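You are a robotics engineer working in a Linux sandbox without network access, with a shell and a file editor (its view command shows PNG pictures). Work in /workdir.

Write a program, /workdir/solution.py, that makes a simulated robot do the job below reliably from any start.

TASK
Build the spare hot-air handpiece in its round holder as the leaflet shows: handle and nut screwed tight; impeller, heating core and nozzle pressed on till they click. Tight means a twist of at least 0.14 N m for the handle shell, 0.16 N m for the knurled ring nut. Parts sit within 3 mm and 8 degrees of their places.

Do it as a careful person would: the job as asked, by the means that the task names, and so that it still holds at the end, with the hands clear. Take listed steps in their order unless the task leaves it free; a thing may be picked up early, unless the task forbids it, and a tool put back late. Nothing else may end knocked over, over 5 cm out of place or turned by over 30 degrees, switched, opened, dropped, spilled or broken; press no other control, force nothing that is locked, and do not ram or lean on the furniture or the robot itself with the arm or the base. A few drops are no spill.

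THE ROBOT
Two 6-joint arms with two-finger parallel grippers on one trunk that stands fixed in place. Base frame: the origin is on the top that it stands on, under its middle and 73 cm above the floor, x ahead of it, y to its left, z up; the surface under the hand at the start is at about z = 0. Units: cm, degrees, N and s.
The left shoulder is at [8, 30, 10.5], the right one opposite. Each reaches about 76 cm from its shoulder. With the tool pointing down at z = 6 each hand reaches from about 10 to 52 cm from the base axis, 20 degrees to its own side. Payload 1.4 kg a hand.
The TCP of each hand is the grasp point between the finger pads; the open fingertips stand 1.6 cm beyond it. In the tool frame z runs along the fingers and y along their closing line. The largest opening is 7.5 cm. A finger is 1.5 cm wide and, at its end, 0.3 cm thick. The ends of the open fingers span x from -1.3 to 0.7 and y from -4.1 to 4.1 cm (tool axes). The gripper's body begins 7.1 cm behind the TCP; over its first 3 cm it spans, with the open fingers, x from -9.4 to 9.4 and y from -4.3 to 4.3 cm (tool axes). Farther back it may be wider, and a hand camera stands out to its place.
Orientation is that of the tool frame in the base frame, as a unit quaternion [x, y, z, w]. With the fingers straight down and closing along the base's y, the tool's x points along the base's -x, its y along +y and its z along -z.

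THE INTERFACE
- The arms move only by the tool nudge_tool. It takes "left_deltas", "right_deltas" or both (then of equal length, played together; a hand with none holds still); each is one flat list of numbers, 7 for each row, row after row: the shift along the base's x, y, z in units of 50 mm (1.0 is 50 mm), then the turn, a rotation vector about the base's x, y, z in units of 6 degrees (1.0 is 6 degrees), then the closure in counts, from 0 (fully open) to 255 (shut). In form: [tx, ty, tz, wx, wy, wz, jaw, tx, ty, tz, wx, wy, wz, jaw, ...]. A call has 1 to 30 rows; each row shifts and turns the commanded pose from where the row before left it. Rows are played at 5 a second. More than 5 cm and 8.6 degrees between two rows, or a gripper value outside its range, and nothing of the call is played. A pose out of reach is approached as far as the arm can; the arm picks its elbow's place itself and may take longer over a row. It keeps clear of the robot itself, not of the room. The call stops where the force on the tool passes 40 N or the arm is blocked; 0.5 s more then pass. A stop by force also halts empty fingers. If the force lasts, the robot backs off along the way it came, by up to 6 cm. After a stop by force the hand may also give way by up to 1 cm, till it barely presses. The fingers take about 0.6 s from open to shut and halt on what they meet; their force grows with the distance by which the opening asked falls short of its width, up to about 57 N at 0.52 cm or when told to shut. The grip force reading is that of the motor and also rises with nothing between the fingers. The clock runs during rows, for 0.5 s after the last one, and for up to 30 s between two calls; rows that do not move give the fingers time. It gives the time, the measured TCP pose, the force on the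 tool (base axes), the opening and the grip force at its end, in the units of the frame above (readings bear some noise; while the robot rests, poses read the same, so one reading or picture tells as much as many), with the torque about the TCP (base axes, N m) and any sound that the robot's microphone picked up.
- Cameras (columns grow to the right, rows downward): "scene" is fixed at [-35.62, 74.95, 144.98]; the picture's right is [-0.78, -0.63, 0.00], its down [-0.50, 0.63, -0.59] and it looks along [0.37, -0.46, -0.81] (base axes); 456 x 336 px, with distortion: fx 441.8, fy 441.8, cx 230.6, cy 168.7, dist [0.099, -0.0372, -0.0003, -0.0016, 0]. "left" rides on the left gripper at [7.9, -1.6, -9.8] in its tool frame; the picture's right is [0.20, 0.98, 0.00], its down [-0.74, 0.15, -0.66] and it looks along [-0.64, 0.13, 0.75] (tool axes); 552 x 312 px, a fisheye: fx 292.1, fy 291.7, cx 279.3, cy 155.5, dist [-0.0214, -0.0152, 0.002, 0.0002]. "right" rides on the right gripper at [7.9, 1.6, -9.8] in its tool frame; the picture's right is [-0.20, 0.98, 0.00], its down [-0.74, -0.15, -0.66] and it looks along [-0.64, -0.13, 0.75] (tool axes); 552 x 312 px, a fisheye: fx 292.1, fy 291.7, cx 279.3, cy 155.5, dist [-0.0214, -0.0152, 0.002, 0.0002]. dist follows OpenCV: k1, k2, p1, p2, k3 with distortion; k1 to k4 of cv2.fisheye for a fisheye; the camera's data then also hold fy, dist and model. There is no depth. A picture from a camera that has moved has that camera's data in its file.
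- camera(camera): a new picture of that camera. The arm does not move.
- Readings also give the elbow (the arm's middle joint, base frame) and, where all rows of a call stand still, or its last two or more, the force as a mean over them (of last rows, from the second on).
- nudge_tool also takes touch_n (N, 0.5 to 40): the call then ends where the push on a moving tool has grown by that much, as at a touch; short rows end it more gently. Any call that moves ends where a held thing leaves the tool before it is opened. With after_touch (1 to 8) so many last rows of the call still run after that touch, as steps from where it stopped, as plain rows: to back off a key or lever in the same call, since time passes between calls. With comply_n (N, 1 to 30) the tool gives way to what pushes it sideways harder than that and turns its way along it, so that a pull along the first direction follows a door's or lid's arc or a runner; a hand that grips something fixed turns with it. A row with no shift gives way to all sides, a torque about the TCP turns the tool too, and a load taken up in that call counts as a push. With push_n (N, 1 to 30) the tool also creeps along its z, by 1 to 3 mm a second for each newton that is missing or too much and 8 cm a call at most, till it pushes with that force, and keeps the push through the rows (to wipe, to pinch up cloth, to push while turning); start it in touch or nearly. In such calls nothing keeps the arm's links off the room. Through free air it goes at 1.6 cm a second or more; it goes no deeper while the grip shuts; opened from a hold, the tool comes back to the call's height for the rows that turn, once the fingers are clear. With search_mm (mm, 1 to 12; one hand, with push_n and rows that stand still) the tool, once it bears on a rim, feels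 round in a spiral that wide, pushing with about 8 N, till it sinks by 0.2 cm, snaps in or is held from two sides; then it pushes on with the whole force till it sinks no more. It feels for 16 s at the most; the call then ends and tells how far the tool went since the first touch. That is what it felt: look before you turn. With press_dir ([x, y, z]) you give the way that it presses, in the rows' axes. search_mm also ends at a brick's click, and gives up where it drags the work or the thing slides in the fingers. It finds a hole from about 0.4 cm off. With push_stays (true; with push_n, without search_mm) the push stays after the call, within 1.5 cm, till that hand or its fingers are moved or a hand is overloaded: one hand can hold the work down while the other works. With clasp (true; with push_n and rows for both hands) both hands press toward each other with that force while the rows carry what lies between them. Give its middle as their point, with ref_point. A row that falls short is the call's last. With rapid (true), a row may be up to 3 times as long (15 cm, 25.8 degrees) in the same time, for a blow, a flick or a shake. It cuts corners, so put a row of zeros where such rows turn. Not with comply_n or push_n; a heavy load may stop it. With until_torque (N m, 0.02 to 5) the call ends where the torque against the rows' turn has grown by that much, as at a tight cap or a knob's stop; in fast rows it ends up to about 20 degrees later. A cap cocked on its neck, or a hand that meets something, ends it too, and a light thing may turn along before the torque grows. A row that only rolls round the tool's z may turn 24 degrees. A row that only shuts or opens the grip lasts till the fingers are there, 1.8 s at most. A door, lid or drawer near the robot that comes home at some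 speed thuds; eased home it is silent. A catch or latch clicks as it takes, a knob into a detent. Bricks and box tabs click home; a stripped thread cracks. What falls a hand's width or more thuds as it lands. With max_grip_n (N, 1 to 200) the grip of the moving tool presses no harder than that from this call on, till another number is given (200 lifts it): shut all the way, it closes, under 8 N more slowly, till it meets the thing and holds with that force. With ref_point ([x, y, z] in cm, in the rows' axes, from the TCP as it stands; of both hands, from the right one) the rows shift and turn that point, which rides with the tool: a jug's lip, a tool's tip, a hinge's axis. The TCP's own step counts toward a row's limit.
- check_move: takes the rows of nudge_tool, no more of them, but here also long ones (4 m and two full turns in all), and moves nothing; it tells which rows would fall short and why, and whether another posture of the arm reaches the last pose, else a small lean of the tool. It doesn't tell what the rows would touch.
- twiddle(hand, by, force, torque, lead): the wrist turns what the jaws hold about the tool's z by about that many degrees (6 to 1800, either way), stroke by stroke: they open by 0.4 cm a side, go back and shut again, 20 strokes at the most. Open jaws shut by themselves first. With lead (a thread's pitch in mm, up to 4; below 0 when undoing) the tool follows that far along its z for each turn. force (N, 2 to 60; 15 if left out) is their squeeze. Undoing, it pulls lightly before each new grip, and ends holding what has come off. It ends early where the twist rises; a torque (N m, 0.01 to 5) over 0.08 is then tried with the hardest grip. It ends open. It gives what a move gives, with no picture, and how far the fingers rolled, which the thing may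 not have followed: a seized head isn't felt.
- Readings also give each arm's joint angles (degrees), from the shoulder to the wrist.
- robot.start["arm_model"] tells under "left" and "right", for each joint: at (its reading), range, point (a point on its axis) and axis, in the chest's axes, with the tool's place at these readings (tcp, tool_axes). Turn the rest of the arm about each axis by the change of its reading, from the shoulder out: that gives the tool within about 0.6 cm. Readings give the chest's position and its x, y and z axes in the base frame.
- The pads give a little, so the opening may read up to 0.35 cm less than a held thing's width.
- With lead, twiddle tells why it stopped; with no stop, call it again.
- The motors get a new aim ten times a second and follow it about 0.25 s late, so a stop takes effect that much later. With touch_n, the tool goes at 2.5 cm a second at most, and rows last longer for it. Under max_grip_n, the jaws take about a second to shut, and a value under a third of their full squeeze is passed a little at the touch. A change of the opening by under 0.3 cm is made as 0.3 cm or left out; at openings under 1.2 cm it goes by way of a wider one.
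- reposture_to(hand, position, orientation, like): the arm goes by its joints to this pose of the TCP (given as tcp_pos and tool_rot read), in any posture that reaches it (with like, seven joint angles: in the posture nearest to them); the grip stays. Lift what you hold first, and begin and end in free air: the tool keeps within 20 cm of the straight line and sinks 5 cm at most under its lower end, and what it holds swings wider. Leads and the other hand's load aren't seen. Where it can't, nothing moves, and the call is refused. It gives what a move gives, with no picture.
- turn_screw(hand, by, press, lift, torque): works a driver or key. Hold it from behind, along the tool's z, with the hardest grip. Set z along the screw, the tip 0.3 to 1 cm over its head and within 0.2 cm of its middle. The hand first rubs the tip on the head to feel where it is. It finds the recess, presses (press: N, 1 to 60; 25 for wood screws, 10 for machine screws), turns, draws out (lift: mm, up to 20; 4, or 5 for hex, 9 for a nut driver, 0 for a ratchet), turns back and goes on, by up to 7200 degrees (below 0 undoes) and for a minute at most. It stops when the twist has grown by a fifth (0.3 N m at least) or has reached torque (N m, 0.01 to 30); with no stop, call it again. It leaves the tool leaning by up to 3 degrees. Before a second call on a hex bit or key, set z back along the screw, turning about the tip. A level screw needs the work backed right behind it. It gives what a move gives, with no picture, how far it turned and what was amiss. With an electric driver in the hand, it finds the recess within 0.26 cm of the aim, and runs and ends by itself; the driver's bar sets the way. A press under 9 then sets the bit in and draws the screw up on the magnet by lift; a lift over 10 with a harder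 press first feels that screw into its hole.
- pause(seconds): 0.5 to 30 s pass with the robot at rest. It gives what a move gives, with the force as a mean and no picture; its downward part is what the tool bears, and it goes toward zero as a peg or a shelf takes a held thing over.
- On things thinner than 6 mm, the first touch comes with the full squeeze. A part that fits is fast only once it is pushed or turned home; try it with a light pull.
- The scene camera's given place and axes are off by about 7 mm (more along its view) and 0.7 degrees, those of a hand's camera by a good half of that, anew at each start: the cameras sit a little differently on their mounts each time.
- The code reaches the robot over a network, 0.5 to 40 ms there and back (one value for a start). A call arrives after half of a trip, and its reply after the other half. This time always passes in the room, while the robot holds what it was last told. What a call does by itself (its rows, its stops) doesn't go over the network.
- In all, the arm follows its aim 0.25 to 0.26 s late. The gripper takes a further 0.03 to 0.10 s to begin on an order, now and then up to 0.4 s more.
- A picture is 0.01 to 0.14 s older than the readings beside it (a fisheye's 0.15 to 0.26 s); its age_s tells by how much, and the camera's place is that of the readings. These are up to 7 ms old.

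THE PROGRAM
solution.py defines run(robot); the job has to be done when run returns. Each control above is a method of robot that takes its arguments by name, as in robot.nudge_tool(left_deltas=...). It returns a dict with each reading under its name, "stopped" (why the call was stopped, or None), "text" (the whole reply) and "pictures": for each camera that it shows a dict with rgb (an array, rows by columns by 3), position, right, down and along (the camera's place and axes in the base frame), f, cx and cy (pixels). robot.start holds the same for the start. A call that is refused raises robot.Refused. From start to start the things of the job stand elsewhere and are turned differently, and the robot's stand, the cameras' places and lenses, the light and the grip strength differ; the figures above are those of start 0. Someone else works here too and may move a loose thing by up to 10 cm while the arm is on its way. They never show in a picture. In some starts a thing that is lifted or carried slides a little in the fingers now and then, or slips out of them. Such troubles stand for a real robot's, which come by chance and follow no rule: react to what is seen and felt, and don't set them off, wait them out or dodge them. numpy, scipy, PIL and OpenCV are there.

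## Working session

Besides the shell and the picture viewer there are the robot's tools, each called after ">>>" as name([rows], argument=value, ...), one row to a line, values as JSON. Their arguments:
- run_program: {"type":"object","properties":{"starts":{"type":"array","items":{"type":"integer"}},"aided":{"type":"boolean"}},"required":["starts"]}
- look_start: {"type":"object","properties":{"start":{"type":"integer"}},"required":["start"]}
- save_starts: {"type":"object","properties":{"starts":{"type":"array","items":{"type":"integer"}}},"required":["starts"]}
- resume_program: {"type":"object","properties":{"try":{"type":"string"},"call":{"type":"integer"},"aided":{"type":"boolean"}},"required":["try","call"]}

Start 0 reads:
t: 0.0
left_tcp_pos: [39.69, 29.65, 11.69]
left_tool_rot: [0.001, 1.0, -0.003, -0.007]
left_contact_force: [0.8, 0.0, -0.1]
left_wrist_torque: [-0.01, 0.01, 0.02]
left_finger_gap: 7.5
left_grasp_force: 0.0
left_joint angles: [0.4, 25.2, 0.0, 75.7, 79.9, 89.7, 0.3]
left_elbow: [19.21, 29.91, 34.41]
right_tcp_pos: [39.67, -29.66, 12.23]
right_tool_rot: [-0.001, 1.0, 0.003, -0.012]
right_contact_force: [1.1, -0.5, -0.3]
right_wrist_torque: [0.0, 0.0, -0.03]
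right_finger_gap: 7.5
right_grasp_force: 0.1
right_joint angles: [0.4, 25.8, 0.0, 73.6, 81.9, 89.7, 0.3]
right_elbow: [19.5, -29.9, 34.3]
chest position: [-0.01, 0.02, 10.51]
chest axes: [[1.0, 0.0, 0.0], [0.0, 1.0, 0.0], [0.0, 0.0, 1.0]]
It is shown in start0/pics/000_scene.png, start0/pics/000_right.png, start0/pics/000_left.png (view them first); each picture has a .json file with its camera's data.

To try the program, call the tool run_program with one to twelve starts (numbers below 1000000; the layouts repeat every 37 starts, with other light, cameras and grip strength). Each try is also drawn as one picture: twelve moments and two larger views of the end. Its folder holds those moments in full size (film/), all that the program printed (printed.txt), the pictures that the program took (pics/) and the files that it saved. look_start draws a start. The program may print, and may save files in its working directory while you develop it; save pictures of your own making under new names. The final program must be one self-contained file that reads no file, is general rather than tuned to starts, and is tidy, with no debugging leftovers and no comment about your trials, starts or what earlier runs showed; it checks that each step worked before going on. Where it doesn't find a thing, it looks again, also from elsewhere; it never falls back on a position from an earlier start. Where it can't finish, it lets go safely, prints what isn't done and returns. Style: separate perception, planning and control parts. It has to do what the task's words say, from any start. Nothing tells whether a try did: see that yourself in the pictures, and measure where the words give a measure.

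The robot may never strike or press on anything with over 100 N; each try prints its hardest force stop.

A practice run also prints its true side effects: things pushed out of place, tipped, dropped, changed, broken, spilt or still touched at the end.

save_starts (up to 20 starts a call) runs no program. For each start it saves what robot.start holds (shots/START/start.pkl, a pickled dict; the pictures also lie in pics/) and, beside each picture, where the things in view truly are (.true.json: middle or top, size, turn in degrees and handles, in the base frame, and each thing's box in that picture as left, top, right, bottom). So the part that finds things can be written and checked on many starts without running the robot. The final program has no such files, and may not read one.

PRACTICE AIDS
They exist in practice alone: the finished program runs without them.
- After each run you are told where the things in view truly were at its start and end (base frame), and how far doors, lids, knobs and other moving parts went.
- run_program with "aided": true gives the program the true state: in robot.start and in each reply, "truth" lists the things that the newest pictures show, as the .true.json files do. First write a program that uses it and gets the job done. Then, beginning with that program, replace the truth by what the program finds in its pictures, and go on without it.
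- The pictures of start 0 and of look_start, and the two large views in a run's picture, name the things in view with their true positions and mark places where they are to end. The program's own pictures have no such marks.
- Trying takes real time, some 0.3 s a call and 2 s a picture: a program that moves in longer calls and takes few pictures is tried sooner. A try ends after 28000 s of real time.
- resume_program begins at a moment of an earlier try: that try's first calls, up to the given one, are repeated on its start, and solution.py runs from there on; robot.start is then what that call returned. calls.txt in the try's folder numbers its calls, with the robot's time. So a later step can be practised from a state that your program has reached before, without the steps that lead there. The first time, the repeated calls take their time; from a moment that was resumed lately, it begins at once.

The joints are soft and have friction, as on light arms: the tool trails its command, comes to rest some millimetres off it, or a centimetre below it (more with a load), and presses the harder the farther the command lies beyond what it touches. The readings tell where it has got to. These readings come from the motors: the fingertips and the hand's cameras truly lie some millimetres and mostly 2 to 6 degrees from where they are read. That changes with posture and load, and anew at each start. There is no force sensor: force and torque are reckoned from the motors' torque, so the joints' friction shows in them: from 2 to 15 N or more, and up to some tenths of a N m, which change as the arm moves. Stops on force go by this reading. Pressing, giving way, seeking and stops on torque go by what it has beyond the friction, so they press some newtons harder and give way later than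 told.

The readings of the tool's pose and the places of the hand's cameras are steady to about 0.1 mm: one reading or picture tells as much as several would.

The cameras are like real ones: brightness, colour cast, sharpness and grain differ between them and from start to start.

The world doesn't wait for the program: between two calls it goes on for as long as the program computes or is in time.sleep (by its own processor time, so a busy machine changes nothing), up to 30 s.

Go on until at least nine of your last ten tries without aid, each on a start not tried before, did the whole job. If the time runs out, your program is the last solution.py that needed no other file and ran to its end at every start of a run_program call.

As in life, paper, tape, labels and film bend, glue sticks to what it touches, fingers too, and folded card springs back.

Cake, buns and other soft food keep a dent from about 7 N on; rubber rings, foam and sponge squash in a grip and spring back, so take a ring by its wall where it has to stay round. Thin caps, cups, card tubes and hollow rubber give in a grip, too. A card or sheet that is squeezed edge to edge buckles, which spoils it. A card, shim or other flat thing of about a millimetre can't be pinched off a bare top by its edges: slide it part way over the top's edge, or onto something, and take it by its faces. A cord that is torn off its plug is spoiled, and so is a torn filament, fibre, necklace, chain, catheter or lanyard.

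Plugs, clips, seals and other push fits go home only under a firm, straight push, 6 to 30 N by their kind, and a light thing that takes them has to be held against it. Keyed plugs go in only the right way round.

```bash
cd /workdir; ls -laR . | head -50; cat start0/pics/*.json; nproc; free -g; python3 -c "import cv2, numpy, scipy; print(cv2.__version__, numpy.__version__, scipy.__version__)"; python3 --version
```

```text
.:
total 16
drwxr-xr-x  4 agent agent 4096 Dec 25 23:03 .
drwxr-xr-x 22 root  root  4096 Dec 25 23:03 ..
drwxr-xr-x  2 agent agent 4096 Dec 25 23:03 pics
drwxr-xr-x  3 agent agent 4096 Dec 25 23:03 start0

./pics:
total 8
drwxr-xr-x 2 agent agent 4096 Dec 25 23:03 .
drwxr-xr-x 4 agent agent 4096 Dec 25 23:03 ..

./start0:
total 12
drwxr-xr-x 3 agent agent 4096 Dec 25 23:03 .
drwxr-xr-x 4 agent agent 4096 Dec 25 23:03 ..
drwxr-xr-x 2 agent agent 4096 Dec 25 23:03 pics

./start0/pics:
total 744
drwxr-xr-x 2 agent agent   4096 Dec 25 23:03 .
drwxr-xr-x 3 agent agent   4096 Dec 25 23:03 ..
-rw-r--r-- 1 agent agent    268 Jan  1  1970 000_left.json
-rw-r--r-- 1 agent agent 266009 Jan  1  1970 000_left.png
-rw-r--r-- 1 agent agent    274 Jan  1  1970 000_right.json
-rw-r--r-- 1 agent agent 226942 Jan  1  1970 000_right.png
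-rw-r--r-- 1 agent agent    277 Jan  1  1970 000_scene.json
-rw-r--r-- 1 agent agent 241900 Jan  1  1970 000_scene.png
{"position": [31.99, 28.11, 21.6], "right": [-0.2, 0.9798, -0.0031], "down": [0.7477, 0.1547, 0.6457], "along": [0.6332, 0.1268, -0.7635], "f": 292.1, "cx": 279.3, "cy": 155.5, "fy": 291.7, "dist": [-0.0214, -0.0152, 0.002, 0.0002], "model": "fisheye", "age_s": 0.229}{"position": [32.06, -28.12, 22.25], "right": [0.2032, 0.9792, -0.0013], "down": [0.7539, -0.1556, 0.6383], "along": [0.6248, -0.1307, -0.7698], "f": 292.1, "cx": 279.3, "cy": 155.5, "fy": 291.7, "dist": [-0.0214, -0.0152, 0.002, 0.0002], "model": "fisheye", "age_s": 0.203}{"position": [-35.62, 74.95, 144.98], "right": [-0.7804, -0.6253, 0.0], "down": [-0.5037, 0.6286, -0.5926], "along": [0.3705, -0.4625, -0.8055], "f": 441.8, "cx": 230.6, "cy": 168.7, "fy": 441.8, "dist": [0.099, -0.0372, -0.0003, -0.0016, 0], "model": "radial", "age_s": 0.121}2
               total        used        free      shared  buff/cache   available
Mem:               3           0           3           0           0           3
Swap:              0           0           0
4.12.0 2.3.5 1.16.1
Python 3.13.15
```

View /workdir/start0/pics/000_scene.png

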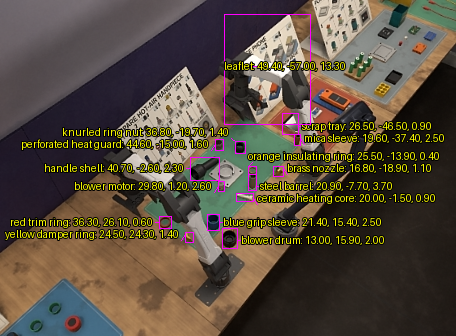

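View /workdir/start0/pics/000_right.png

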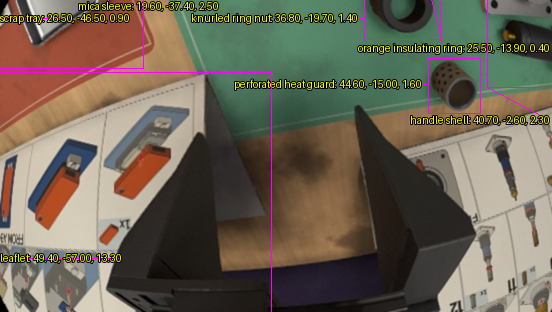

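View /workdir/start0/pics/000_left.png

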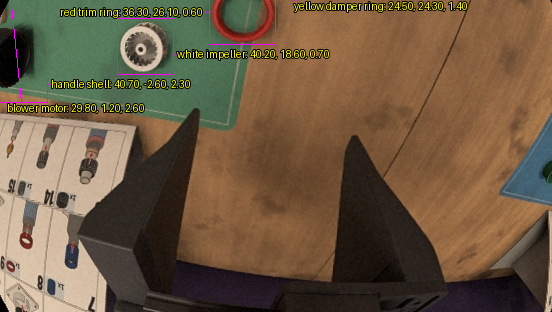

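>>> save_starts(starts=[0,1,2,3,4,5,6,7,8,9,10,11,12,13,14,15,16,17,18,19])

```text
shots/0: start.pkl, pics/000_scene.true.json, pics/000_right.true.json, pics/000_left.true.json
shots/1: start.pkl, pics/000_scene.true.json, pics/000_right.true.json, pics/000_left.true.json
shots/2: start.pkl, pics/000_scene.true.json, pics/000_right.true.json, pics/000_left.true.json
shots/3: start.pkl, pics/000_scene.true.json, pics/000_right.true.json, pics/000_left.true.json
shots/4: start.pkl, pics/000_scene.true.json, pics/000_right.true.json, pics/000_left.true.json
shots/5: start.pkl, pics/000_scene.true.json, pics/000_right.true.json, pics/000_left.true.json
shots/6: start.pkl, pics/000_scene.true.json, pics/000_right.true.json, pics/000_left.true.json
shots/7: start.pkl, pics/000_scene.true.json, pics/000_right.true.json, pics/000_left.true.json
shots/8: start.pkl, pics/000_scene.true.json, pics/000_right.true.json, pics/000_left.true.json
shots/9: start.pkl, pics/000_scene.true.json, pics/000_right.true.json, pics/000_left.true.json
shots/10: start.pkl, pics/000_scene.true.json, pics/000_right.true.json, pics/000_left.true.json
shots/11: start.pkl, pics/000_scene.true.json, pics/000_right.true.json, pics/000_left.true.json
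shots/12: start.pkl, pics/000_scene.true.json, pics/000_right.true.json, pics/000_left.true.json
shots/13: start.pkl, pics/000_scene.true.json, pics/000_right.true.json, pics/000_left.true.json
shots/14: start.pkl, pics/000_scene.true.json, pics/000_right.true.json, pics/000_left.true.json
shots/15: start.pkl, pics/000_scene.true.json, pics/000_right.true.json, pics/000_left.true.json
shots/16: start.pkl, pics/000_scene.true.json, pics/000_right.true.json, pics/000_left.true.json
shots/17: start.pkl, pics/000_scene.true.json, pics/000_right.true.json, pics/000_left.true.json
shots/18: start.pkl, pics/000_scene.true.json, pics/000_right.true.json, pics/000_left.true.json
shots/19: start.pkl, pics/000_scene.true.json, pics/000_right.true.json, pics/000_left.true.json
```

>>> look_start(start=1)

```text
t: 0.0
left_tcp_pos: [39.85, 29.66, 11.79]
left_tool_rot: [0.0, 1.0, -0.002, -0.004]
left_contact_force: [0.1, 0.0, 0.1]
left_wrist_torque: [0.0, -0.05, 0.03]
left_finger_gap: 7.5
left_grasp_force: 0.1
left_joint angles: [0.4, 25.3, 0.0, 75.3, 80.0, 89.7, 0.4]
left_elbow: [19.31, 29.9, 34.4]
right_tcp_pos: [39.68, -29.67, 12.29]
right_tool_rot: [0.0, 1.0, 0.003, -0.012]
right_contact_force: [0.0, -0.4, 0.5]
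right_wrist_torque: [0.02, -0.01, 0.0]
right_finger_gap: 7.5
right_grasp_force: 0.1
right_joint angles: [0.4, 25.9, 0.0, 73.5, 82.0, 89.7, 0.4]
right_elbow: [19.49, -29.89, 34.31]
chest position: [-0.01, 0.0, 10.51]
chest axes: [[1.0, 0.0, 0.0], [0.0, 1.0, 0.0], [0.0, 0.0, 1.0]]
pictures: runs/002_start1/pics/000_scene.png, runs/002_start1/pics/000_right.png, runs/002_start1/pics/000_left.png
```

```bash
cd /workdir; ls shots/0 shots/0/pics; cat shots/0/pics/000_scene.true.json; echo; python3 -c "
import pickle
d=pickle.load(open('shots/0/start.pkl','rb'))
for k,v in d.items():
    if k=='pictures':
        for c,p in v.items(): print(c,{a:(b if a!='rgb' else b.shape) for a,b in p.items()})
    else: print(k,v)
"
```

```text
shots/0:
pics
start.pkl

shots/0/pics:
000_left.json
000_left.png
000_left.true.json
000_right.json
000_right.png
000_right.true.json
000_scene.json
000_scene.png
000_scene.true.json
{"time_s": 0.0, "things": [{"name": "blower drum", "centre": [13.0, 15.9, 2.0], "size": [5.3, 7.3, 4.0], "yaw": 21.0, "tilt": 0, "foot_top_z": [0.0, 4.0], "box": [222, 228, 237, 248]}, {"name": "blower motor", "centre": [29.8, 1.2, 2.6], "size": [2.4, 2.4, 5.2], "yaw": -61.0, "tilt": 0, "foot_top_z": [0.0, 5.2], "box": [218, 181, 224, 191]}, {"name": "yellow damper ring", "centre": [24.5, 24.3, 1.4], "size": [4.1, 4.1, 2.8], "yaw": -28.0, "tilt": 0, "foot_top_z": [0.0, 2.8], "box": [185, 232, 193, 242]}, {"name": "blue grip sleeve", "centre": [21.4, 15.4, 2.5], "size": [4.2, 4.2, 5.0], "yaw": -143.0, "tilt": 0, "foot_top_z": [0.0, 5.0], "box": [207, 214, 219, 230]}, {"name": "red trim ring", "centre": [36.3, 26.1, 0.6], "size": [4.3, 4.3, 1.2], "yaw": -143.0, "tilt": 0, "foot_top_z": [0.0, 1.2], "box": [159, 216, 171, 228]}, {"name": "mica sleeve", "centre": [19.6, -37.4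, 2.5], "size": [2.0, 2.0, 5.0], "yaw": -176.0, "tilt": 0, "foot_top_z": [0.0, 5.0], "box": [294, 134, 300, 145]}, {"name": "steel barrel", "centre": [20.9, -7.7, 3.7], "size": [3.1, 3.1, 7.4], "yaw": 54.0, "tilt": 0, "foot_top_z": [0.0, 7.4], "box": [248, 174, 256, 190]}, {"name": "orange insulating ring", "centre": [25.5, -13.9, 0.4], "size": [3.1, 3.1, 0.8], "yaw": -173.0, "tilt": 0, "foot_top_z": [0.0, 0.8], "box": [248, 166, 256, 174]}, {"name": "perforated heat guard", "centre": [44.6, -15.0, 1.6], "size": [3.3, 3.3, 3.2], "yaw": -43.0, "tilt": 0, "foot_top_z": [0.0, 3.2], "box": [215, 139, 223, 150]}, {"name": "white impeller", "centre": [40.2, 18.6, 0.7], "size": [3.8, 3.8, 1.4], "yaw": 34.0, "tilt": 0, "foot_top_z": [0.0, 1.4]}, {"name": "handle shell", "centre": [40.7, -2.6, 2.3], "size": [5.6, 5.6, 13.1], "yaw": -96.0, "tilt": 98, "foot_top_z": [-1.3, 6.0], "box": [190, 157, 219, 180]}, {"name": "ceramic heating core", "centre": [20.0, -1.5, 0.9], "size": [2.0, 2.0, 6.4], "yaw": 19.0, "tilt": 94, "foot_top_z": [-0.3, 2.1], "box": [236, 193, 253, 201]}, {"name": "knurled ring nut", "centre": [36.8, -19.7, 1.4], "size": [4.2, 4.2, 2.7], "yaw": -105.0, "tilt": 0, "foot_top_z": [0.0, 2.7], "box": [235, 141, 245, 153]}, {"name": "brass nozzle", "centre": [16.8, -18.9, 1.1], "size": [3.1, 3.1, 3.7], "yaw": 75.0, "tilt": 115, "foot_top_z": [-1.0, 3.3], "box": [273, 166, 283, 176]}, {"name": "scrap tray", "centre": [26.5, -46.5, 0.9], "size": [10.0, 8.0, 1.8], "yaw": -90.0, "tilt": 0, "foot_top_z": [0.0, 1.8], "box": [282, 113, 298, 134]}, {"name": "leaflet", "centre": [49.4, -57.0, 13.3], "size": [42.0, 19.3, 26.5], "yaw": -90.0, "tilt": 0, "foot_top_z": [0.0, 26.5], "box": [224, 14, 310, 124]}]}
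stopped None
text t: 0.0
left_tcp_pos: [39.69, 29.65, 11.69]
left_tool_rot: [0.001, 1.0, -0.003, -0.007]
left_contact_force: [0.8, 0.0, -0.1]
left_wrist_torque: [-0.01, 0.01, 0.02]
left_finger_gap: 7.5
left_grasp_force: 0.0
left_joint angles: [0.4, 25.2, 0.0, 75.7, 79.9, 89.7, 0.3]
left_elbow: [19.21, 29.91, 34.41]
right_tcp_pos: [39.67, -29.66, 12.23]
right_tool_rot: [-0.001, 1.0, 0.003, -0.012]
right_contact_force: [1.1, -0.5, -0.3]
right_wrist_torque: [0.0, 0.0, -0.03]
right_finger_gap: 7.5
right_grasp_force: 0.1
right_joint angles: [0.4, 25.8, 0.0, 73.6, 81.9, 89.7, 0.3]
right_elbow: [19.5, -29.9, 34.3]
chest position: [-0.01, 0.02, 10.51]
chest axes: [[1.0, 0.0, 0.0], [0.0, 1.0, 0.0], [0.0, 0.0, 1.0]]
t 0.0
left_tcp_pos [39.69, 29.65, 11.69]
left_tool_rot [0.001, 1.0, -0.003, -0.007]
left_contact_force [0.8, 0.0, -0.1]
left_wrist_torque [-0.01, 0.01, 0.02]
left_finger_gap 7.5
left_grasp_force 0.0
left_joint angles [0.4, 25.2, 0.0, 75.7, 79.9, 89.7, 0.3]
left_elbow [19.21, 29.91, 34.41]
right_tcp_pos [39.67, -29.66, 12.23]
right_tool_rot [-0.001, 1.0, 0.003, -0.012]
right_contact_force [1.1, -0.5, -0.3]
right_wrist_torque [0.0, 0.0, -0.03]
right_finger_gap 7.5
right_grasp_force 0.1
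right_joint angles [0.4, 25.8, 0.0, 73.6, 81.9, 89.7, 0.3]
right_elbow [19.5, -29.9, 34.3]
chest position [-0.01, 0.02, 10.51]
chest axes [[1.0, 0.0, 0.0], [0.0, 1.0, 0.0], [0.0, 0.0, 1.0]]
scene {'position': array([-35.62,  74.95, 144.98]), 'right': array([-0.7804, -0.6253,  0.    ]), 'down': array([-0.5037,  0.6286, -0.5926]), 'along': array([ 0.3705, -0.4625, -0.8055]), 'f': 441.8, 'cx': 230.6, 'cy': 168.7, 'fy': 441.8, 'dist': array([ 0.099 , -0.0372, -0.0003, -0.0016,  0.    ]), 'model': 'radial', 'age_s': 0.121, 'rgb': (336, 456, 3)}
right {'position': array([ 32.06, -28.12,  22.25]), 'right': array([ 0.2032,  0.9792, -0.0013]), 'down': array([ 0.7539, -0.1556,  0.6383]), 'along': array([ 0.6248, -0.1307, -0.7698]), 'f': 292.1, 'cx': 279.3, 'cy': 155.5, 'fy': 291.7, 'dist': array([-0.0214, -0.0152,  0.002 ,  0.0002]), 'model': 'fisheye', 'age_s': 0.203, 'rgb': (312, 552, 3)}
left {'position': array([31.99, 28.11, 21.6 ]), 'right': array([-0.2   ,  0.9798, -0.0031]), 'down': array([0.7477, 0.1547, 0.6457]), 'along': array([ 0.6332,  0.1268, -0.7635]), 'f': 292.1, 'cx': 279.3, 'cy': 155.5, 'fy': 291.7, 'dist': array([-0.0214, -0.0152,  0.002 ,  0.0002]), 'model': 'fisheye', 'age_s': 0.229, 'rgb': (312, 552, 3)}
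arm_model {'left': {'at': [0.4, 25.18, 0.0, 75.73, 79.9, 89.73, 0.32], 'range': [[-148.0, 173.0], [-88.0, 118.0], [0.0, 0.0], [2.0, 175.0], [-88.0, 88.0], [2.0, 178.0], [-118.0, 118.0]], 'point': [[6.0, 30.0, -4.09], [8.0, 29.98, 0.0], [8.0, 29.98, 0.0], [19.23, 29.9, 23.9], [44.42, 29.73, 25.15], [48.27, 29.7, 17.69], [44.27, 29.72, 14.22]], 'axis': [[0.0, 0.0, -1.0], [0.007, 1.0, 0.0], [0.0, 0.0, 0.0], [0.007, 1.0, 0.0], [0.007, 1.0, 0.0], [0.9999, -0.007, -0.0141], [0.0141, 0.0046, 0.9999]], 'slides': [False, False, False, False, False, False, False], 'tcp': [39.69, 29.66, 1.18], 'tool_axes': [[-0.9999, 0.0014, 0.0141], [0.0013, 1.0, -0.0046], [-0.0141, -0.0046, -0.9999]]}, 'right': {'at': [0.39, 25.82, 0.0, 73.65, 81.92, 89.71, 0.32], 'range': [[-148.0, 173.0], [-88.0, 118.0], [0.0, 0.0], [2.0, 175.0], [-88.0, 88.0], [2.0, 178.0], [-118.0, 118.0]], 'point': [[6.0, -30.0, -4.09], [8.0, -29.98, 0.0], [8.0, -29.98, 0.0], [19.5, -29.9, 23.77], [44.65, -29.73, 25.65], [48.42, -29.71, 18.16], [44.39, -29.72, 14.73]], 'axis': [[0.0, 0.0, 1.0], [-0.0069, 1.0, 0.0], [0.0, 0.0, 0.0], [-0.0069, 1.0, 0.0], [-0.0069, 1.0, 0.0], [-0.9997, -0.0069, 0.0243], [-0.0243, 0.005, -0.9997]], 'slides': [False, False, False, False, False, False, False], 'tcp': [39.67, -29.66, 1.74], 'tool_axes': [[-0.9997, -0.0014, 0.0243], [-0.0012, 1.0, 0.005], [-0.0243, 0.005, -0.9997]]}}
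```

View /workdir/runs/002_start1/pics/000_scene.png

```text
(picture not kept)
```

```bash
cd /workdir; mkdir -p dev view; cat > dev/mont.py <<'E'
import pickle, numpy as np, cv2
ims=[pickle.load(open(f'shots/{i}/start.pkl','rb'))['pictures']['scene'] for i in range(20)]
for i,p in enumerate(ims): print(i,p['position'],p['along'],p['f'],p['rgb'].shape)
rows=[np.hstack([cv2.resize(ims[r*4+c]['rgb'],(456,336)) for c in range(4)]) for r in range(5)]
cv2.imwrite('view/m.png',np.vstack(rows)[...,::-1])
E
python3 dev/mont.py
```

```text
0 [-35.62  74.95 144.98] [ 0.3705 -0.4625 -0.8055] 441.8 (336, 456, 3)
1 [ -3.01 -39.27  82.63] [ 0.3846  0.4805 -0.7881] 390.9 (336, 456, 3)
2 [-36.61 107.27  91.49] [ 0.4347 -0.6423 -0.6313] 441.8 (336, 456, 3)
3 [-16.43 -53.06 116.76] [ 0.3245  0.5319 -0.7822] 441.8 (336, 456, 3)
4 [ -3.17 -52.74  82.34] [ 0.2733  0.6881 -0.6722] 358.3 (336, 456, 3)
5 [-33.68  69.04 105.5 ] [ 0.5137 -0.4635 -0.722 ] 441.8 (336, 456, 3)
6 [ -0.58 -39.49  87.19] [ 0.2382  0.532  -0.8126] 441.8 (336, 456, 3)
7 [-24.43 -33.02  87.59] [ 0.4357  0.5748 -0.6927] 394.1 (336, 456, 3)
8 [-35.66 -39.16  65.24] [ 0.5878  0.626  -0.5124] 441.8 (336, 456, 3)
9 [-32.48 -48.02  61.94] [ 0.6317  0.5498 -0.5465] 438.5 (336, 456, 3)
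10 [ -2.93   3.   102.03] [ 0.229   0.0044 -0.9734] 300.1 (336, 456, 3)
11 [-16.98 -30.54  88.92] [ 0.4154  0.2815 -0.865 ] 340.9 (336, 456, 3)
12 [-47.25 -55.   105.61] [ 0.535   0.4497 -0.7152] 441.8 (336, 456, 3)
13 [-21.29 -39.16  76.24] [ 0.4692  0.523  -0.7116] 389.3 (336, 456, 3)
14 [-7.41 47.13 79.76] [ 0.3655 -0.5454 -0.7543] 431.4 (336, 456, 3)
15 [-16.13 -39.18  87.51] [ 0.4123  0.5208 -0.7475] 441.8 (336, 456, 3)
16 [-31.4   46.6   70.76] [ 0.5793 -0.5462 -0.605 ] 417.6 (336, 456, 3)
17 [ 12.43 -11.56  99.15] [ 0.0852  0.1381 -0.9867] 282.3 (336, 456, 3)
18 [-44.33  85.91 128.44] [ 0.4566 -0.5434 -0.7044] 441.8 (336, 456, 3)
19 [-13.24 -76.46 102.13] [ 0.2943  0.6516 -0.6991] 441.8 (336, 456, 3)
```

View /workdir/view/m.png

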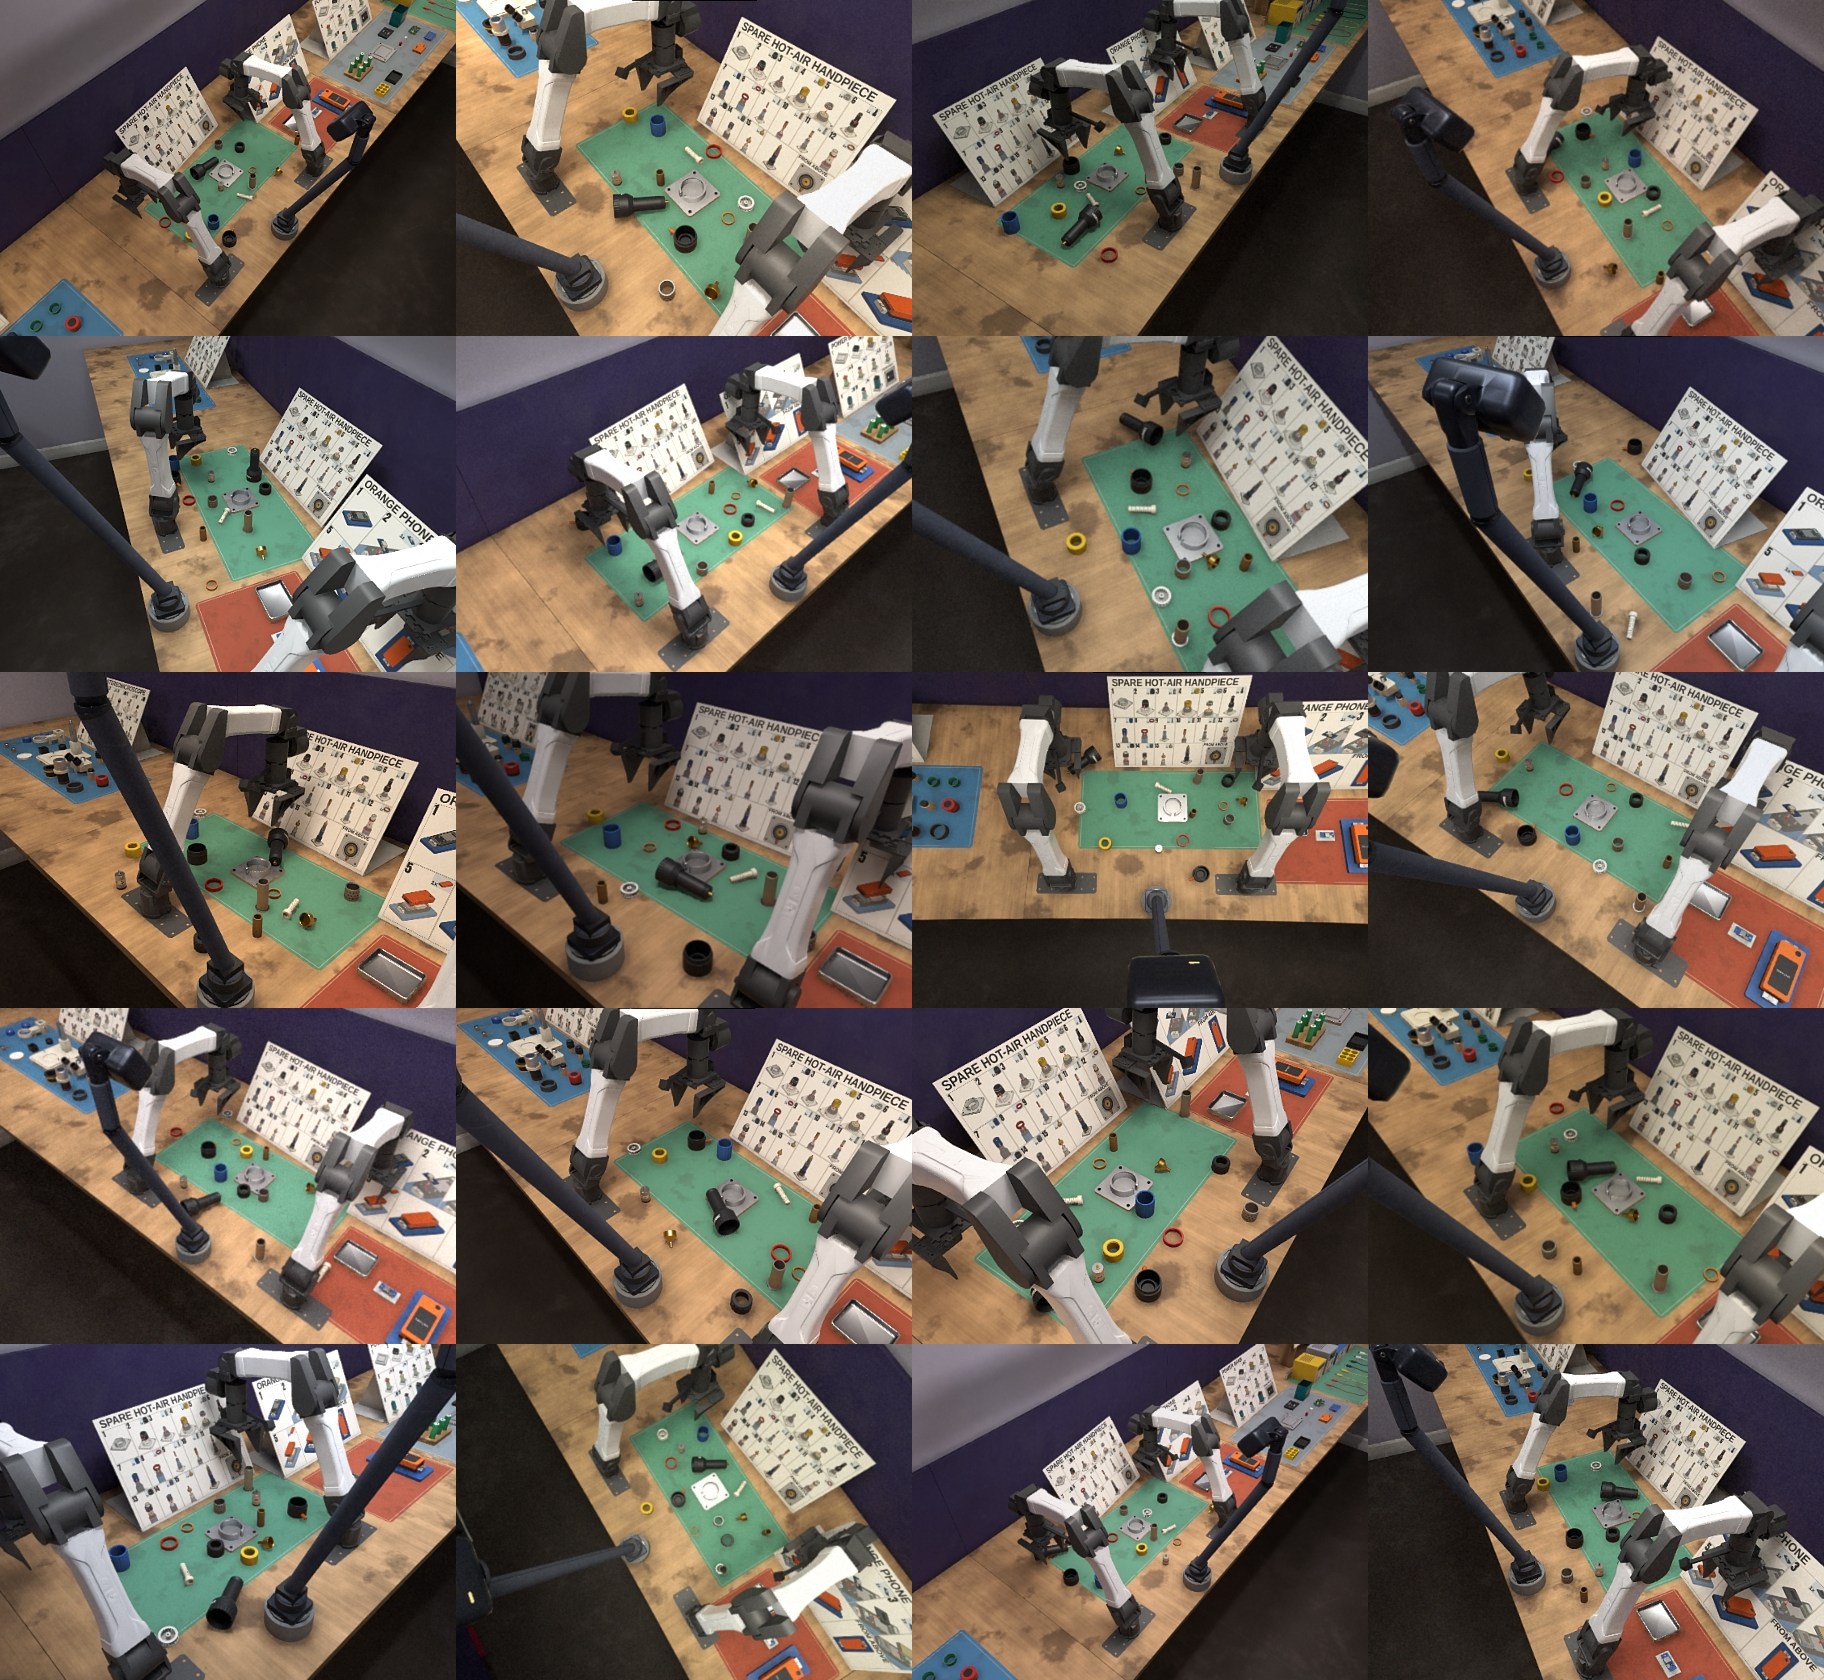

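```bash
cd /workdir; cat > dev/tab.py <<'E'
import json,collections,glob
T=collections.defaultdict(list)
for i in range(20):
    seen={}
    for c in ['scene','left','right']:
        for t in json.load(open(f'shots/{i}/pics/000_{c}.true.json'))['things']:
            seen[t['name']]=t
    for n,t in seen.items(): T[n].append((i,t))
for n,l in T.items():
    print(n,len(l),l[0][1]['size'], {k for _,t in l for k in t})
    print('   ',' '.join(f"{i}:({t['centre'][0]:.0f},{t['centre'][1]:.0f},{t['centre'][2]:.1f};y{t['yaw']:.0f},t{t['tilt']})" for i,t in l))
E
python3 dev/tab.py
```

```text
blower drum 20 [5.3, 7.3, 4.0] {'name', 'centre', 'foot_top_z', 'yaw', 'size', 'box', 'tilt'}
    0:(13,16,2.0;y21,t0) 1:(23,-4,2.0;y-167,t0) 2:(45,26,2.0;y13,t0) 3:(33,39,2.0;y34,t0) 4:(14,51,2.0;y18,t0) 5:(59,30,2.0;y138,t0) 6:(28,24,2.0;y-171,t0) 7:(56,55,2.0;y-126,t0) 8:(26,40,2.0;y129,t0) 9:(12,-14,2.0;y134,t0) 10:(9,-14,2.0;y-152,t0) 11:(15,16,2.0;y100,t0) 12:(33,24,2.0;y96,t0) 13:(42,26,2.0;y62,t0) 14:(14,12,2.0;y44,t0) 15:(22,20,2.0;y-23,t0) 16:(21,-30,2.0;y-111,t0) 17:(22,8,2.0;y118,t0) 18:(36,28,2.0;y86,t0) 19:(17,9,2.0;y-168,t0)
blower motor 20 [2.4, 2.4, 5.2] {'name', 'centre', 'foot_top_z', 'yaw', 'size', 'box', 'tilt'}
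    0:(30,1,2.6;y-61,t0) 1:(20,19,2.6;y133,t0) 2:(42,35,2.6;y116,t0) 3:(31,24,2.6;y-134,t0) 4:(27,48,2.6;y-64,t0) 5:(24,34,2.6;y151,t0) 6:(42,24,2.6;y117,t0) 7:(15,50,2.6;y-162,t0) 8:(5,43,2.6;y17,t0) 9:(46,13,2.6;y-8,t0) 10:(17,-1,2.6;y134,t0) 11:(35,32,2.6;y-165,t0) 12:(16,19,2.6;y133,t0) 13:(16,19,2.6;y-72,t0) 14:(23,16,2.6;y25,t0) 15:(29,37,2.6;y0,t0) 16:(32,-25,2.6;y-114,t0) 17:(32,23,2.6;y-95,t0) 18:(13,1,2.6;y58,t0) 19:(19,-6,2.6;y26,t0)
yellow damper ring 20 [4.1, 4.1, 2.8] {'name', 'centre', 'foot_top_z', 'yaw', 'size', 'tilt'}
    0:(24,24,1.4;y-28,t0) 1:(36,36,1.4;y-161,t0) 2:(34,45,1.4;y-46,t0) 3:(24,12,1.4;y128,t0) 4:(25,61,1.4;y21,t0) 5:(21,-1,1.4;y39,t0) 6:(9,13,1.4;y-179,t0) 7:(19,63,1.4;y72,t0) 8:(15,54,1.4;y-83,t0) 9:(31,38,1.4;y100,t0) 10:(19,17,1.4;y126,t0) 11:(34,42,1.4;y-152,t0) 12:(40,13,1.4;y-10,t0) 13:(29,28,1.4;y-158,t0) 14:(24,10,1.4;y-24,t0) 15:(16,30,1.4;y-105,t0) 16:(18,-7,1.4;y-28,t0) 17:(10,10,1.4;y156,t0) 18:(24,2,1.4;y-65,t0) 19:(17,36,1.4;y-102,t0)
blue grip sleeve 20 [4.2, 4.2, 5.0] {'name', 'centre', 'foot_top_z', 'yaw', 'size', 'box', 'tilt'}
    0:(21,15,2.5;y-143,t0) 1:(39,26,2.5;y19,t0) 2:(41,56,2.5;y-21,t0) 3:(40,20,2.5;y6,t0) 4:(16,61,2.5;y62,t0) 5:(43,29,2.5;y50,t0) 6:(20,8,2.5;y173,t0) 7:(26,39,2.5;y-43,t0) 8:(33,50,2.5;y167,t0) 9:(26,26,2.5;y-150,t0) 10:(35,12,2.5;y82,t0) 11:(21,4,2.5;y59,t0) 12:(26,13,2.5;y58,t0) 13:(44,17,2.5;y67,t0) 14:(25,-3,2.5;y-24,t0) 15:(11,47,2.5;y-36,t0) 16:(38,16,2.5;y71,t0) 17:(42,23,2.5;y138,t0) 18:(25,22,2.5;y71,t0) 19:(24,38,2.5;y-127,t0)
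red trim ring 20 [4.3, 4.3, 1.2] {'name', 'centre', 'foot_top_z', 'yaw', 'size', 'box', 'tilt'}
    0:(36,26,0.6;y-143,t0) 1:(46,11,0.6;y-169,t0) 2:(13,49,0.6;y153,t0) 3:(16,28,0.6;y155,t0) 4:(16,40,0.6;y-54,t0) 5:(32,-10,0.6;y-94,t0) 6:(29,-14,0.6;y-4,t0) 7:(34,35,0.6;y-84,t0) 8:(21,27,0.6;y-137,t0) 9:(43,21,0.6;y-6,t0) 10:(21,-10,0.6;y-16,t0) 11:(35,17,0.6;y91,t0) 12:(33,40,0.6;y11,t0) 13:(29,-15,0.6;y178,t0) 14:(16,-0,0.6;y154,t0) 15:(40,51,0.6;y34,t0) 16:(36,3,0.6;y170,t0) 17:(26,20,0.6;y-106,t0) 18:(37,4,0.6;y-136,t0) 19:(44,2,0.6;y-27,t0)
mica sleeve 19 [2.0, 2.0, 5.0] {'name', 'centre', 'foot_top_z', 'yaw', 'size', 'box', 'tilt'}
    0:(20,-37,2.5;y-176,t0) 1:(29,12,2.5;y84,t0) 3:(23,-17,2.5;y-113,t0) 4:(16,22,2.5;y-162,t0) 5:(42,-11,2.5;y-69,t0) 6:(40,-7,2.5;y-132,t0) 7:(13,28,2.5;y-1,t0) 8:(17,8,2.5;y84,t0) 9:(11,11,2.5;y-43,t0) 10:(30,-13,2.5;y-18,t0) 11:(29,-23,2.5;y-86,t0) 12:(43,7,2.5;y176,t0) 13:(43,-14,2.5;y-138,t0) 14:(43,-15,2.5;y62,t0) 15:(11,3,2.5;y65,t0) 16:(25,-19,2.5;y-107,t0) 17:(41,-19,2.5;y-91,t0) 18:(36,11,2.5;y-11,t0) 19:(12,-12,2.5;y38,t0)
steel barrel 20 [3.1, 3.1, 7.4] {'name', 'centre', 'foot_top_z', 'yaw', 'size', 'box', 'tilt'}
    0:(21,-8,3.7;y54,t0) 1:(34,-15,3.7;y-25,t0) 2:(8,12,3.7;y-74,t0) 3:(24,-1,3.7;y-62,t0) 4:(30,20,3.7;y112,t0) 5:(20,-25,3.7;y91,t0) 6:(20,-15,3.7;y-73,t0) 7:(6,9,3.7;y102,t0) 8:(24,14,3.7;y-1,t0) 9:(34,-15,3.7;y131,t0) 10:(44,-15,3.7;y24,t0) 11:(15,-23,3.7;y-146,t0) 12:(10,-16,3.7;y-138,t0) 13:(22,-19,3.7;y-27,t0) 14:(35,-37,3.7;y69,t0) 15:(23,-11,3.7;y135,t0) 16:(40,-29,3.7;y148,t0) 17:(22,-21,3.7;y137,t0) 18:(24,-6,3.7;y138,t0) 19:(37,-11,3.7;y58,t0)
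orange insulating ring 20 [3.1, 3.1, 0.8] {'name', 'centre', 'foot_top_z', 'yaw', 'size', 'box', 'tilt'}
    0:(26,-14,0.4;y-173,t0) 1:(35,-7,0.4;y-152,t0) 2:(20,24,0.4;y160,t0) 3:(36,-5,0.4;y98,t0) 4:(12,4,0.4;y148,t0) 5:(35,-16,0.4;y-127,t0) 6:(37,17,0.4;y-175,t0) 7:(39,-2,0.4;y-70,t0) 8:(29,15,0.4;y-12,t0) 9:(31,18,0.4;y0,t0) 10:(34,-24,0.4;y101,t0) 11:(44,5,0.4;y-7,t0) 12:(43,20,0.4;y-1,t0) 13:(28,-21,0.4;y-61,t0) 14:(42,-9,0.4;y0,t0) 15:(34,-16,0.4;y58,t0) 16:(38,-4,0.4;y-138,t0) 17:(20,-5,0.4;y168,t0) 18:(16,-10,0.4;y98,t0) 19:(40,10,0.4;y-64,t0)
perforated heat guard 20 [3.3, 3.3, 3.2] {'name', 'centre', 'foot_top_z', 'yaw', 'size', 'box', 'tilt'}
    0:(45,-15,1.6;y-43,t0) 1:(13,-12,1.6;y102,t0) 2:(15,9,1.6;y-160,t0) 3:(22,21,1.6;y-135,t0) 4:(23,35,1.6;y95,t0) 5:(20,14,1.6;y-166,t0) 6:(27,-2,1.6;y161,t0) 7:(30,2,1.6;y37,t0) 8:(42,2,1.6;y-59,t0) 9:(28,-27,1.6;y-171,t0) 10:(28,-25,1.6;y-92,t0) 11:(27,-8,1.6;y80,t0) 12:(28,-3,1.6;y73,t0) 13:(36,-23,1.6;y146,t0) 14:(5,-16,1.6;y-34,t0) 15:(9,10,1.6;y-46,t0) 16:(38,-16,1.6;y82,t0) 17:(29,-7,1.6;y-104,t0) 18:(43,-10,1.6;y6,t0) 19:(10,-4,1.6;y-161,t0)
white impeller 20 [3.8, 3.8, 1.4] {'name', 'centre', 'foot_top_z', 'yaw', 'size', 'box', 'tilt'}
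    0:(40,19,0.7;y34,t0) 1:(41,-7,0.7;y-80,t0) 2:(37,33,0.7;y-72,t0) 3:(38,48,0.7;y85,t0) 4:(41,63,0.7;y84,t0) 5:(42,8,0.7;y-28,t0) 6:(20,-6,0.7;y-104,t0) 7:(35,59,0.7;y-118,t0) 8:(43,59,0.7;y69,t0) 9:(16,9,0.7;y52,t0) 10:(33,27,0.7;y20,t0) 11:(18,-8,0.7;y-131,t0) 12:(52,32,0.7;y121,t0) 13:(26,37,0.7;y146,t0) 14:(45,17,0.7;y-3,t0) 15:(36,39,0.7;y176,t0) 16:(14,20,0.7;y-85,t0) 17:(29,31,0.7;y152,t0) 18:(35,-15,0.7;y147,t0) 19:(38,38,0.7;y-86,t0)
handle shell 20 [5.6, 5.6, 13.1] {'name', 'centre', 'foot_top_z', 'yaw', 'size', 'box', 'tilt'}
    0:(41,-3,2.3;y-96,t98) 1:(21,8,2.3;y-29,t98) 2:(25,47,2.3;y89,t98) 3:(18,39,2.3;y-152,t98) 4:(42,44,6.6;y-104,t0) 5:(28,21,2.3;y-86,t98) 6:(35,40,2.3;y113,t98) 7:(30,50,2.3;y-142,t98) 8:(42,26,2.6;y-142,t93) 9:(25,0,2.3;y-82,t98) 10:(49,27,2.3;y125,t98) 11:(19,32,2.3;y115,t98) 12:(13,9,2.3;y-16,t98) 13:(27,3,2.7;y65,t92) 14:(32,23,2.3;y-30,t98) 15:(32,23,2.3;y-25,t98) 16:(12,6,2.3;y-62,t98) 17:(38,12,2.3;y-28,t98) 18:(49,24,2.3;y-120,t98) 19:(39,20,2.3;y-27,t98)
ceramic heating core 20 [2.0, 2.0, 6.4] {'name', 'centre', 'foot_top_z', 'yaw', 'size', 'box', 'tilt'}
    0:(20,-2,0.9;y19,t94) 1:(41,13,0.9;y89,t94) 2:(30,36,0.9;y-27,t94) 3:(34,2,0.9;y1,t94) 4:(25,28,0.9;y-133,t94) 5:(24,-19,0.9;y-168,t94) 6:(26,16,0.9;y153,t94) 7:(11,1,0.9;y-140,t94) 8:(28,8,0.9;y17,t94) 9:(37,-6,0.9;y154,t94) 10:(40,-3,0.9;y-118,t94) 11:(44,-20,0.9;y109,t94) 12:(16,-32,0.9;y-178,t94) 13:(43,-4,0.9;y-113,t94) 14:(41,5,0.9;y39,t94) 15:(42,12,0.9;y134,t94) 16:(25,7,0.9;y-22,t94) 17:(43,-1,0.9;y24,t94) 18:(22,-13,0.9;y-105,t94) 19:(36,0,0.9;y132,t94)
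knurled ring nut 20 [4.2, 4.2, 2.7] {'name', 'centre', 'foot_top_z', 'yaw', 'size', 'box', 'tilt'}
    0:(37,-20,1.4;y-105,t0) 1:(42,-16,1.4;y54,t0) 2:(28,-3,1.4;y-15,t0) 3:(38,7,1.4;y-84,t0) 4:(43,35,1.4;y121,t0) 5:(24,-10,1.4;y152,t0) 6:(41,5,1.4;y135,t0) 7:(26,15,1.4;y179,t0) 8:(6,14,1.4;y18,t0) 9:(42,1,1.4;y-94,t0) 10:(43,-26,1.4;y-173,t0) 11:(43,-4,1.4;y163,t0) 12:(26,3,1.4;y-2,t0) 13:(13,-17,1.4;y-27,t0) 14:(17,-25,1.4;y-169,t0) 15:(38,1,1.4;y-113,t0) 16:(26,-4,1.4;y34,t0) 17:(29,-14,1.4;y38,t0) 18:(35,-26,1.4;y72,t0) 19:(29,5,1.4;y-149,t0)
brass nozzle 20 [3.1, 3.1, 3.7] {'name', 'centre', 'foot_top_z', 'yaw', 'size', 'box', 'tilt'}
    0:(17,-19,1.1;y75,t115) 1:(21,-18,1.1;y23,t115) 2:(37,12,1.1;y-160,t115) 3:(14,-7,1.1;y123,t115) 4:(30,9,1.1;y-96,t115) 5:(35,-24,1.1;y-5,t115) 6:(34,-2,1.4;y110,t98) 7:(23,30,1.1;y22,t115) 8:(28,3,1.1;y-9,t115) 9:(40,10,1.1;y-18,t115) 10:(36,-30,1.1;y61,t115) 11:(37,-28,1.1;y3,t115) 12:(41,-13,1.1;y-42,t115) 13:(12,4,1.1;y-126,t115) 14:(28,-16,1.1;y-169,t115) 15:(30,7,1.1;y120,t115) 16:(19,-14,1.1;y16,t115) 17:(37,-10,1.1;y164,t115) 18:(15,-33,1.1;y88,t115) 19:(26,-6,1.1;y114,t115)
scrap tray 16 [10.0, 8.0, 1.8] {'name', 'centre', 'foot_top_z', 'yaw', 'size', 'box', 'tilt'}
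    0:(26,-46,0.9;y-90,t0) 1:(26,-36,0.9;y-90,t0) 3:(26,-26,0.9;y-90,t0) 5:(26,-36,0.9;y-90,t0) 6:(26,-36,0.9;y-90,t0) 9:(26,-36,0.9;y-90,t0) 10:(26,-46,0.9;y-90,t0) 11:(26,-36,0.9;y-90,t0) 12:(26,-36,0.9;y-90,t0) 13:(26,-36,0.9;y-90,t0) 14:(26,-46,0.9;y-90,t0) 15:(26,-26,0.9;y-90,t0) 16:(22,-52,0.9;y-90,t0) 17:(26,-36,0.9;y-90,t0) 18:(26,-46,0.9;y-90,t0) 19:(26,-26,0.9;y-90,t0)
leaflet 20 [42.0, 19.3, 26.5] {'name', 'centre', 'foot_top_z', 'yaw', 'size', 'box', 'tilt'}
    0:(49,-57,13.3;y-90,t0) 1:(49,-47,13.3;y-90,t0) 2:(49,-27,13.3;y-90,t0) 3:(49,-37,13.3;y-90,t0) 4:(50,-17,13.3;y-89,t0) 5:(49,-47,13.3;y-90,t0) 6:(49,-47,13.3;y-90,t0) 7:(49,-27,13.3;y-90,t0) 8:(49,-27,13.3;y-90,t0) 9:(49,-47,13.3;y-90,t0) 10:(49,-57,13.3;y-90,t0) 11:(50,-47,13.3;y-91,t0) 12:(49,-47,13.3;y-90,t0) 13:(49,-47,13.3;y-90,t0) 14:(60,-10,13.3;y-91,t0) 15:(49,-37,13.3;y-90,t0) 16:(54,-16,13.3;y-91,t0) 17:(50,-47,13.3;y-90,t0) 18:(59,-10,13.3;y-83,t0) 19:(49,-37,13.3;y-90,t0)
new blue charging board 3 [4.4, 1.9, 0.9] {'name', 'centre', 'foot_top_z', 'yaw', 'size', 'box', 'tilt'}
    2:(23,-28,1.8;y-90,t0) 7:(23,-28,1.8;y-90,t0) 8:(23,-28,1.8;y-90,t0)
white rest block 1 [6.0, 3.6, 1.4] {'name', 'centre', 'foot_top_z', 'yaw', 'size', 'box', 'tilt'}
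    2:(23,-28,0.7;y-90,t0)
orange back cover 1 [5.6, 12.6, 1.6] {'name', 'centre', 'foot_top_z', 'yaw', 'size', 'box', 'tilt'}
    4:(20,-28,3.4;y-90,t0)
```

```bash
cd /workdir; cat > dev/base.py <<'E'
import numpy as np, cv2, time, pickle
from scipy.spatial.transform import Rotation as Rot
np.set_printoptions(precision=2, suppress=True, linewidth=200)
DOWN = Rot.from_quat([0,1,0,0])
def orient(yaw=0,pitch=0,roll=0):
    return Rot.from_euler('z',yaw,degrees=True)*Rot.from_euler('y',-pitch,degrees=True)*Rot.from_euler('x',roll,degrees=True)*DOWN
class Arm:
    def __init__(s,robot,side,S):
        s.r=robot; s.side=side; s.S=S; s.jaw=0
    @property
    def pos(s): return np.array(s.S['last'][s.side+'_tcp_pos'])
    @property
    def rot(s): return Rot.from_quat(s.S['last'][s.side+'_tool_rot'])
    def rows(s,dp,dr,n=None,step=4.0,astep=8):
        rv=dr.as_rotvec(degrees=True)
        if n is None: n=int(max(1,np.ceil(np.linalg.norm(dp)/step),np.ceil(np.linalg.norm(rv)/astep)))
        return [list(np.asarray(dp)/n/5)+list(rv/n/6)+[s.jaw] for _ in range(n)]
    def play(s,rows,**kw):
        r=s.r.nudge_tool(**{s.side+'_deltas':[float(x) for row in rows for x in row]},**kw)
        s.S['last']=r
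        return r
    def go(s,p,R=None,**kw):
        R=s.rot if R is None else R
        rows=s.rows(np.array(p)-s.pos,R*s.rot.inv())
        r=s.play(rows,**kw)
        print(s.side,'go',np.array(p,float),'->',s.pos,'rot err',(R*s.rot.inv()).as_rotvec(degrees=True),r['stopped'],r[s.side+'_contact_force'],r[s.side+'_joint angles'])
        return r
E
cat > dev/e1.py <<'E'
def run(robot):
    S={'last':robot.start}
    L=Arm(robot,'left',S); R=Arm(robot,'right',S)
    print(robot.start.keys())
    print([m for m in dir(robot) if not m.startswith('_')])
    r=L.go([39,29,22],orient(0,25))
    print(r['text']); print(r.keys(), r['pictures'].keys())
    for y in [16,6,-4,-14]:
        L.go([44,y,20],orient(0,30))
        r=robot.camera(camera='left')
        L.go([42,y,12],orient(0,30))
        r=robot.camera(camera='left')
    print(r['text']); print(r.keys())
E
cat dev/base.py dev/e1.py > solution.py
```

```text
(no output)
```

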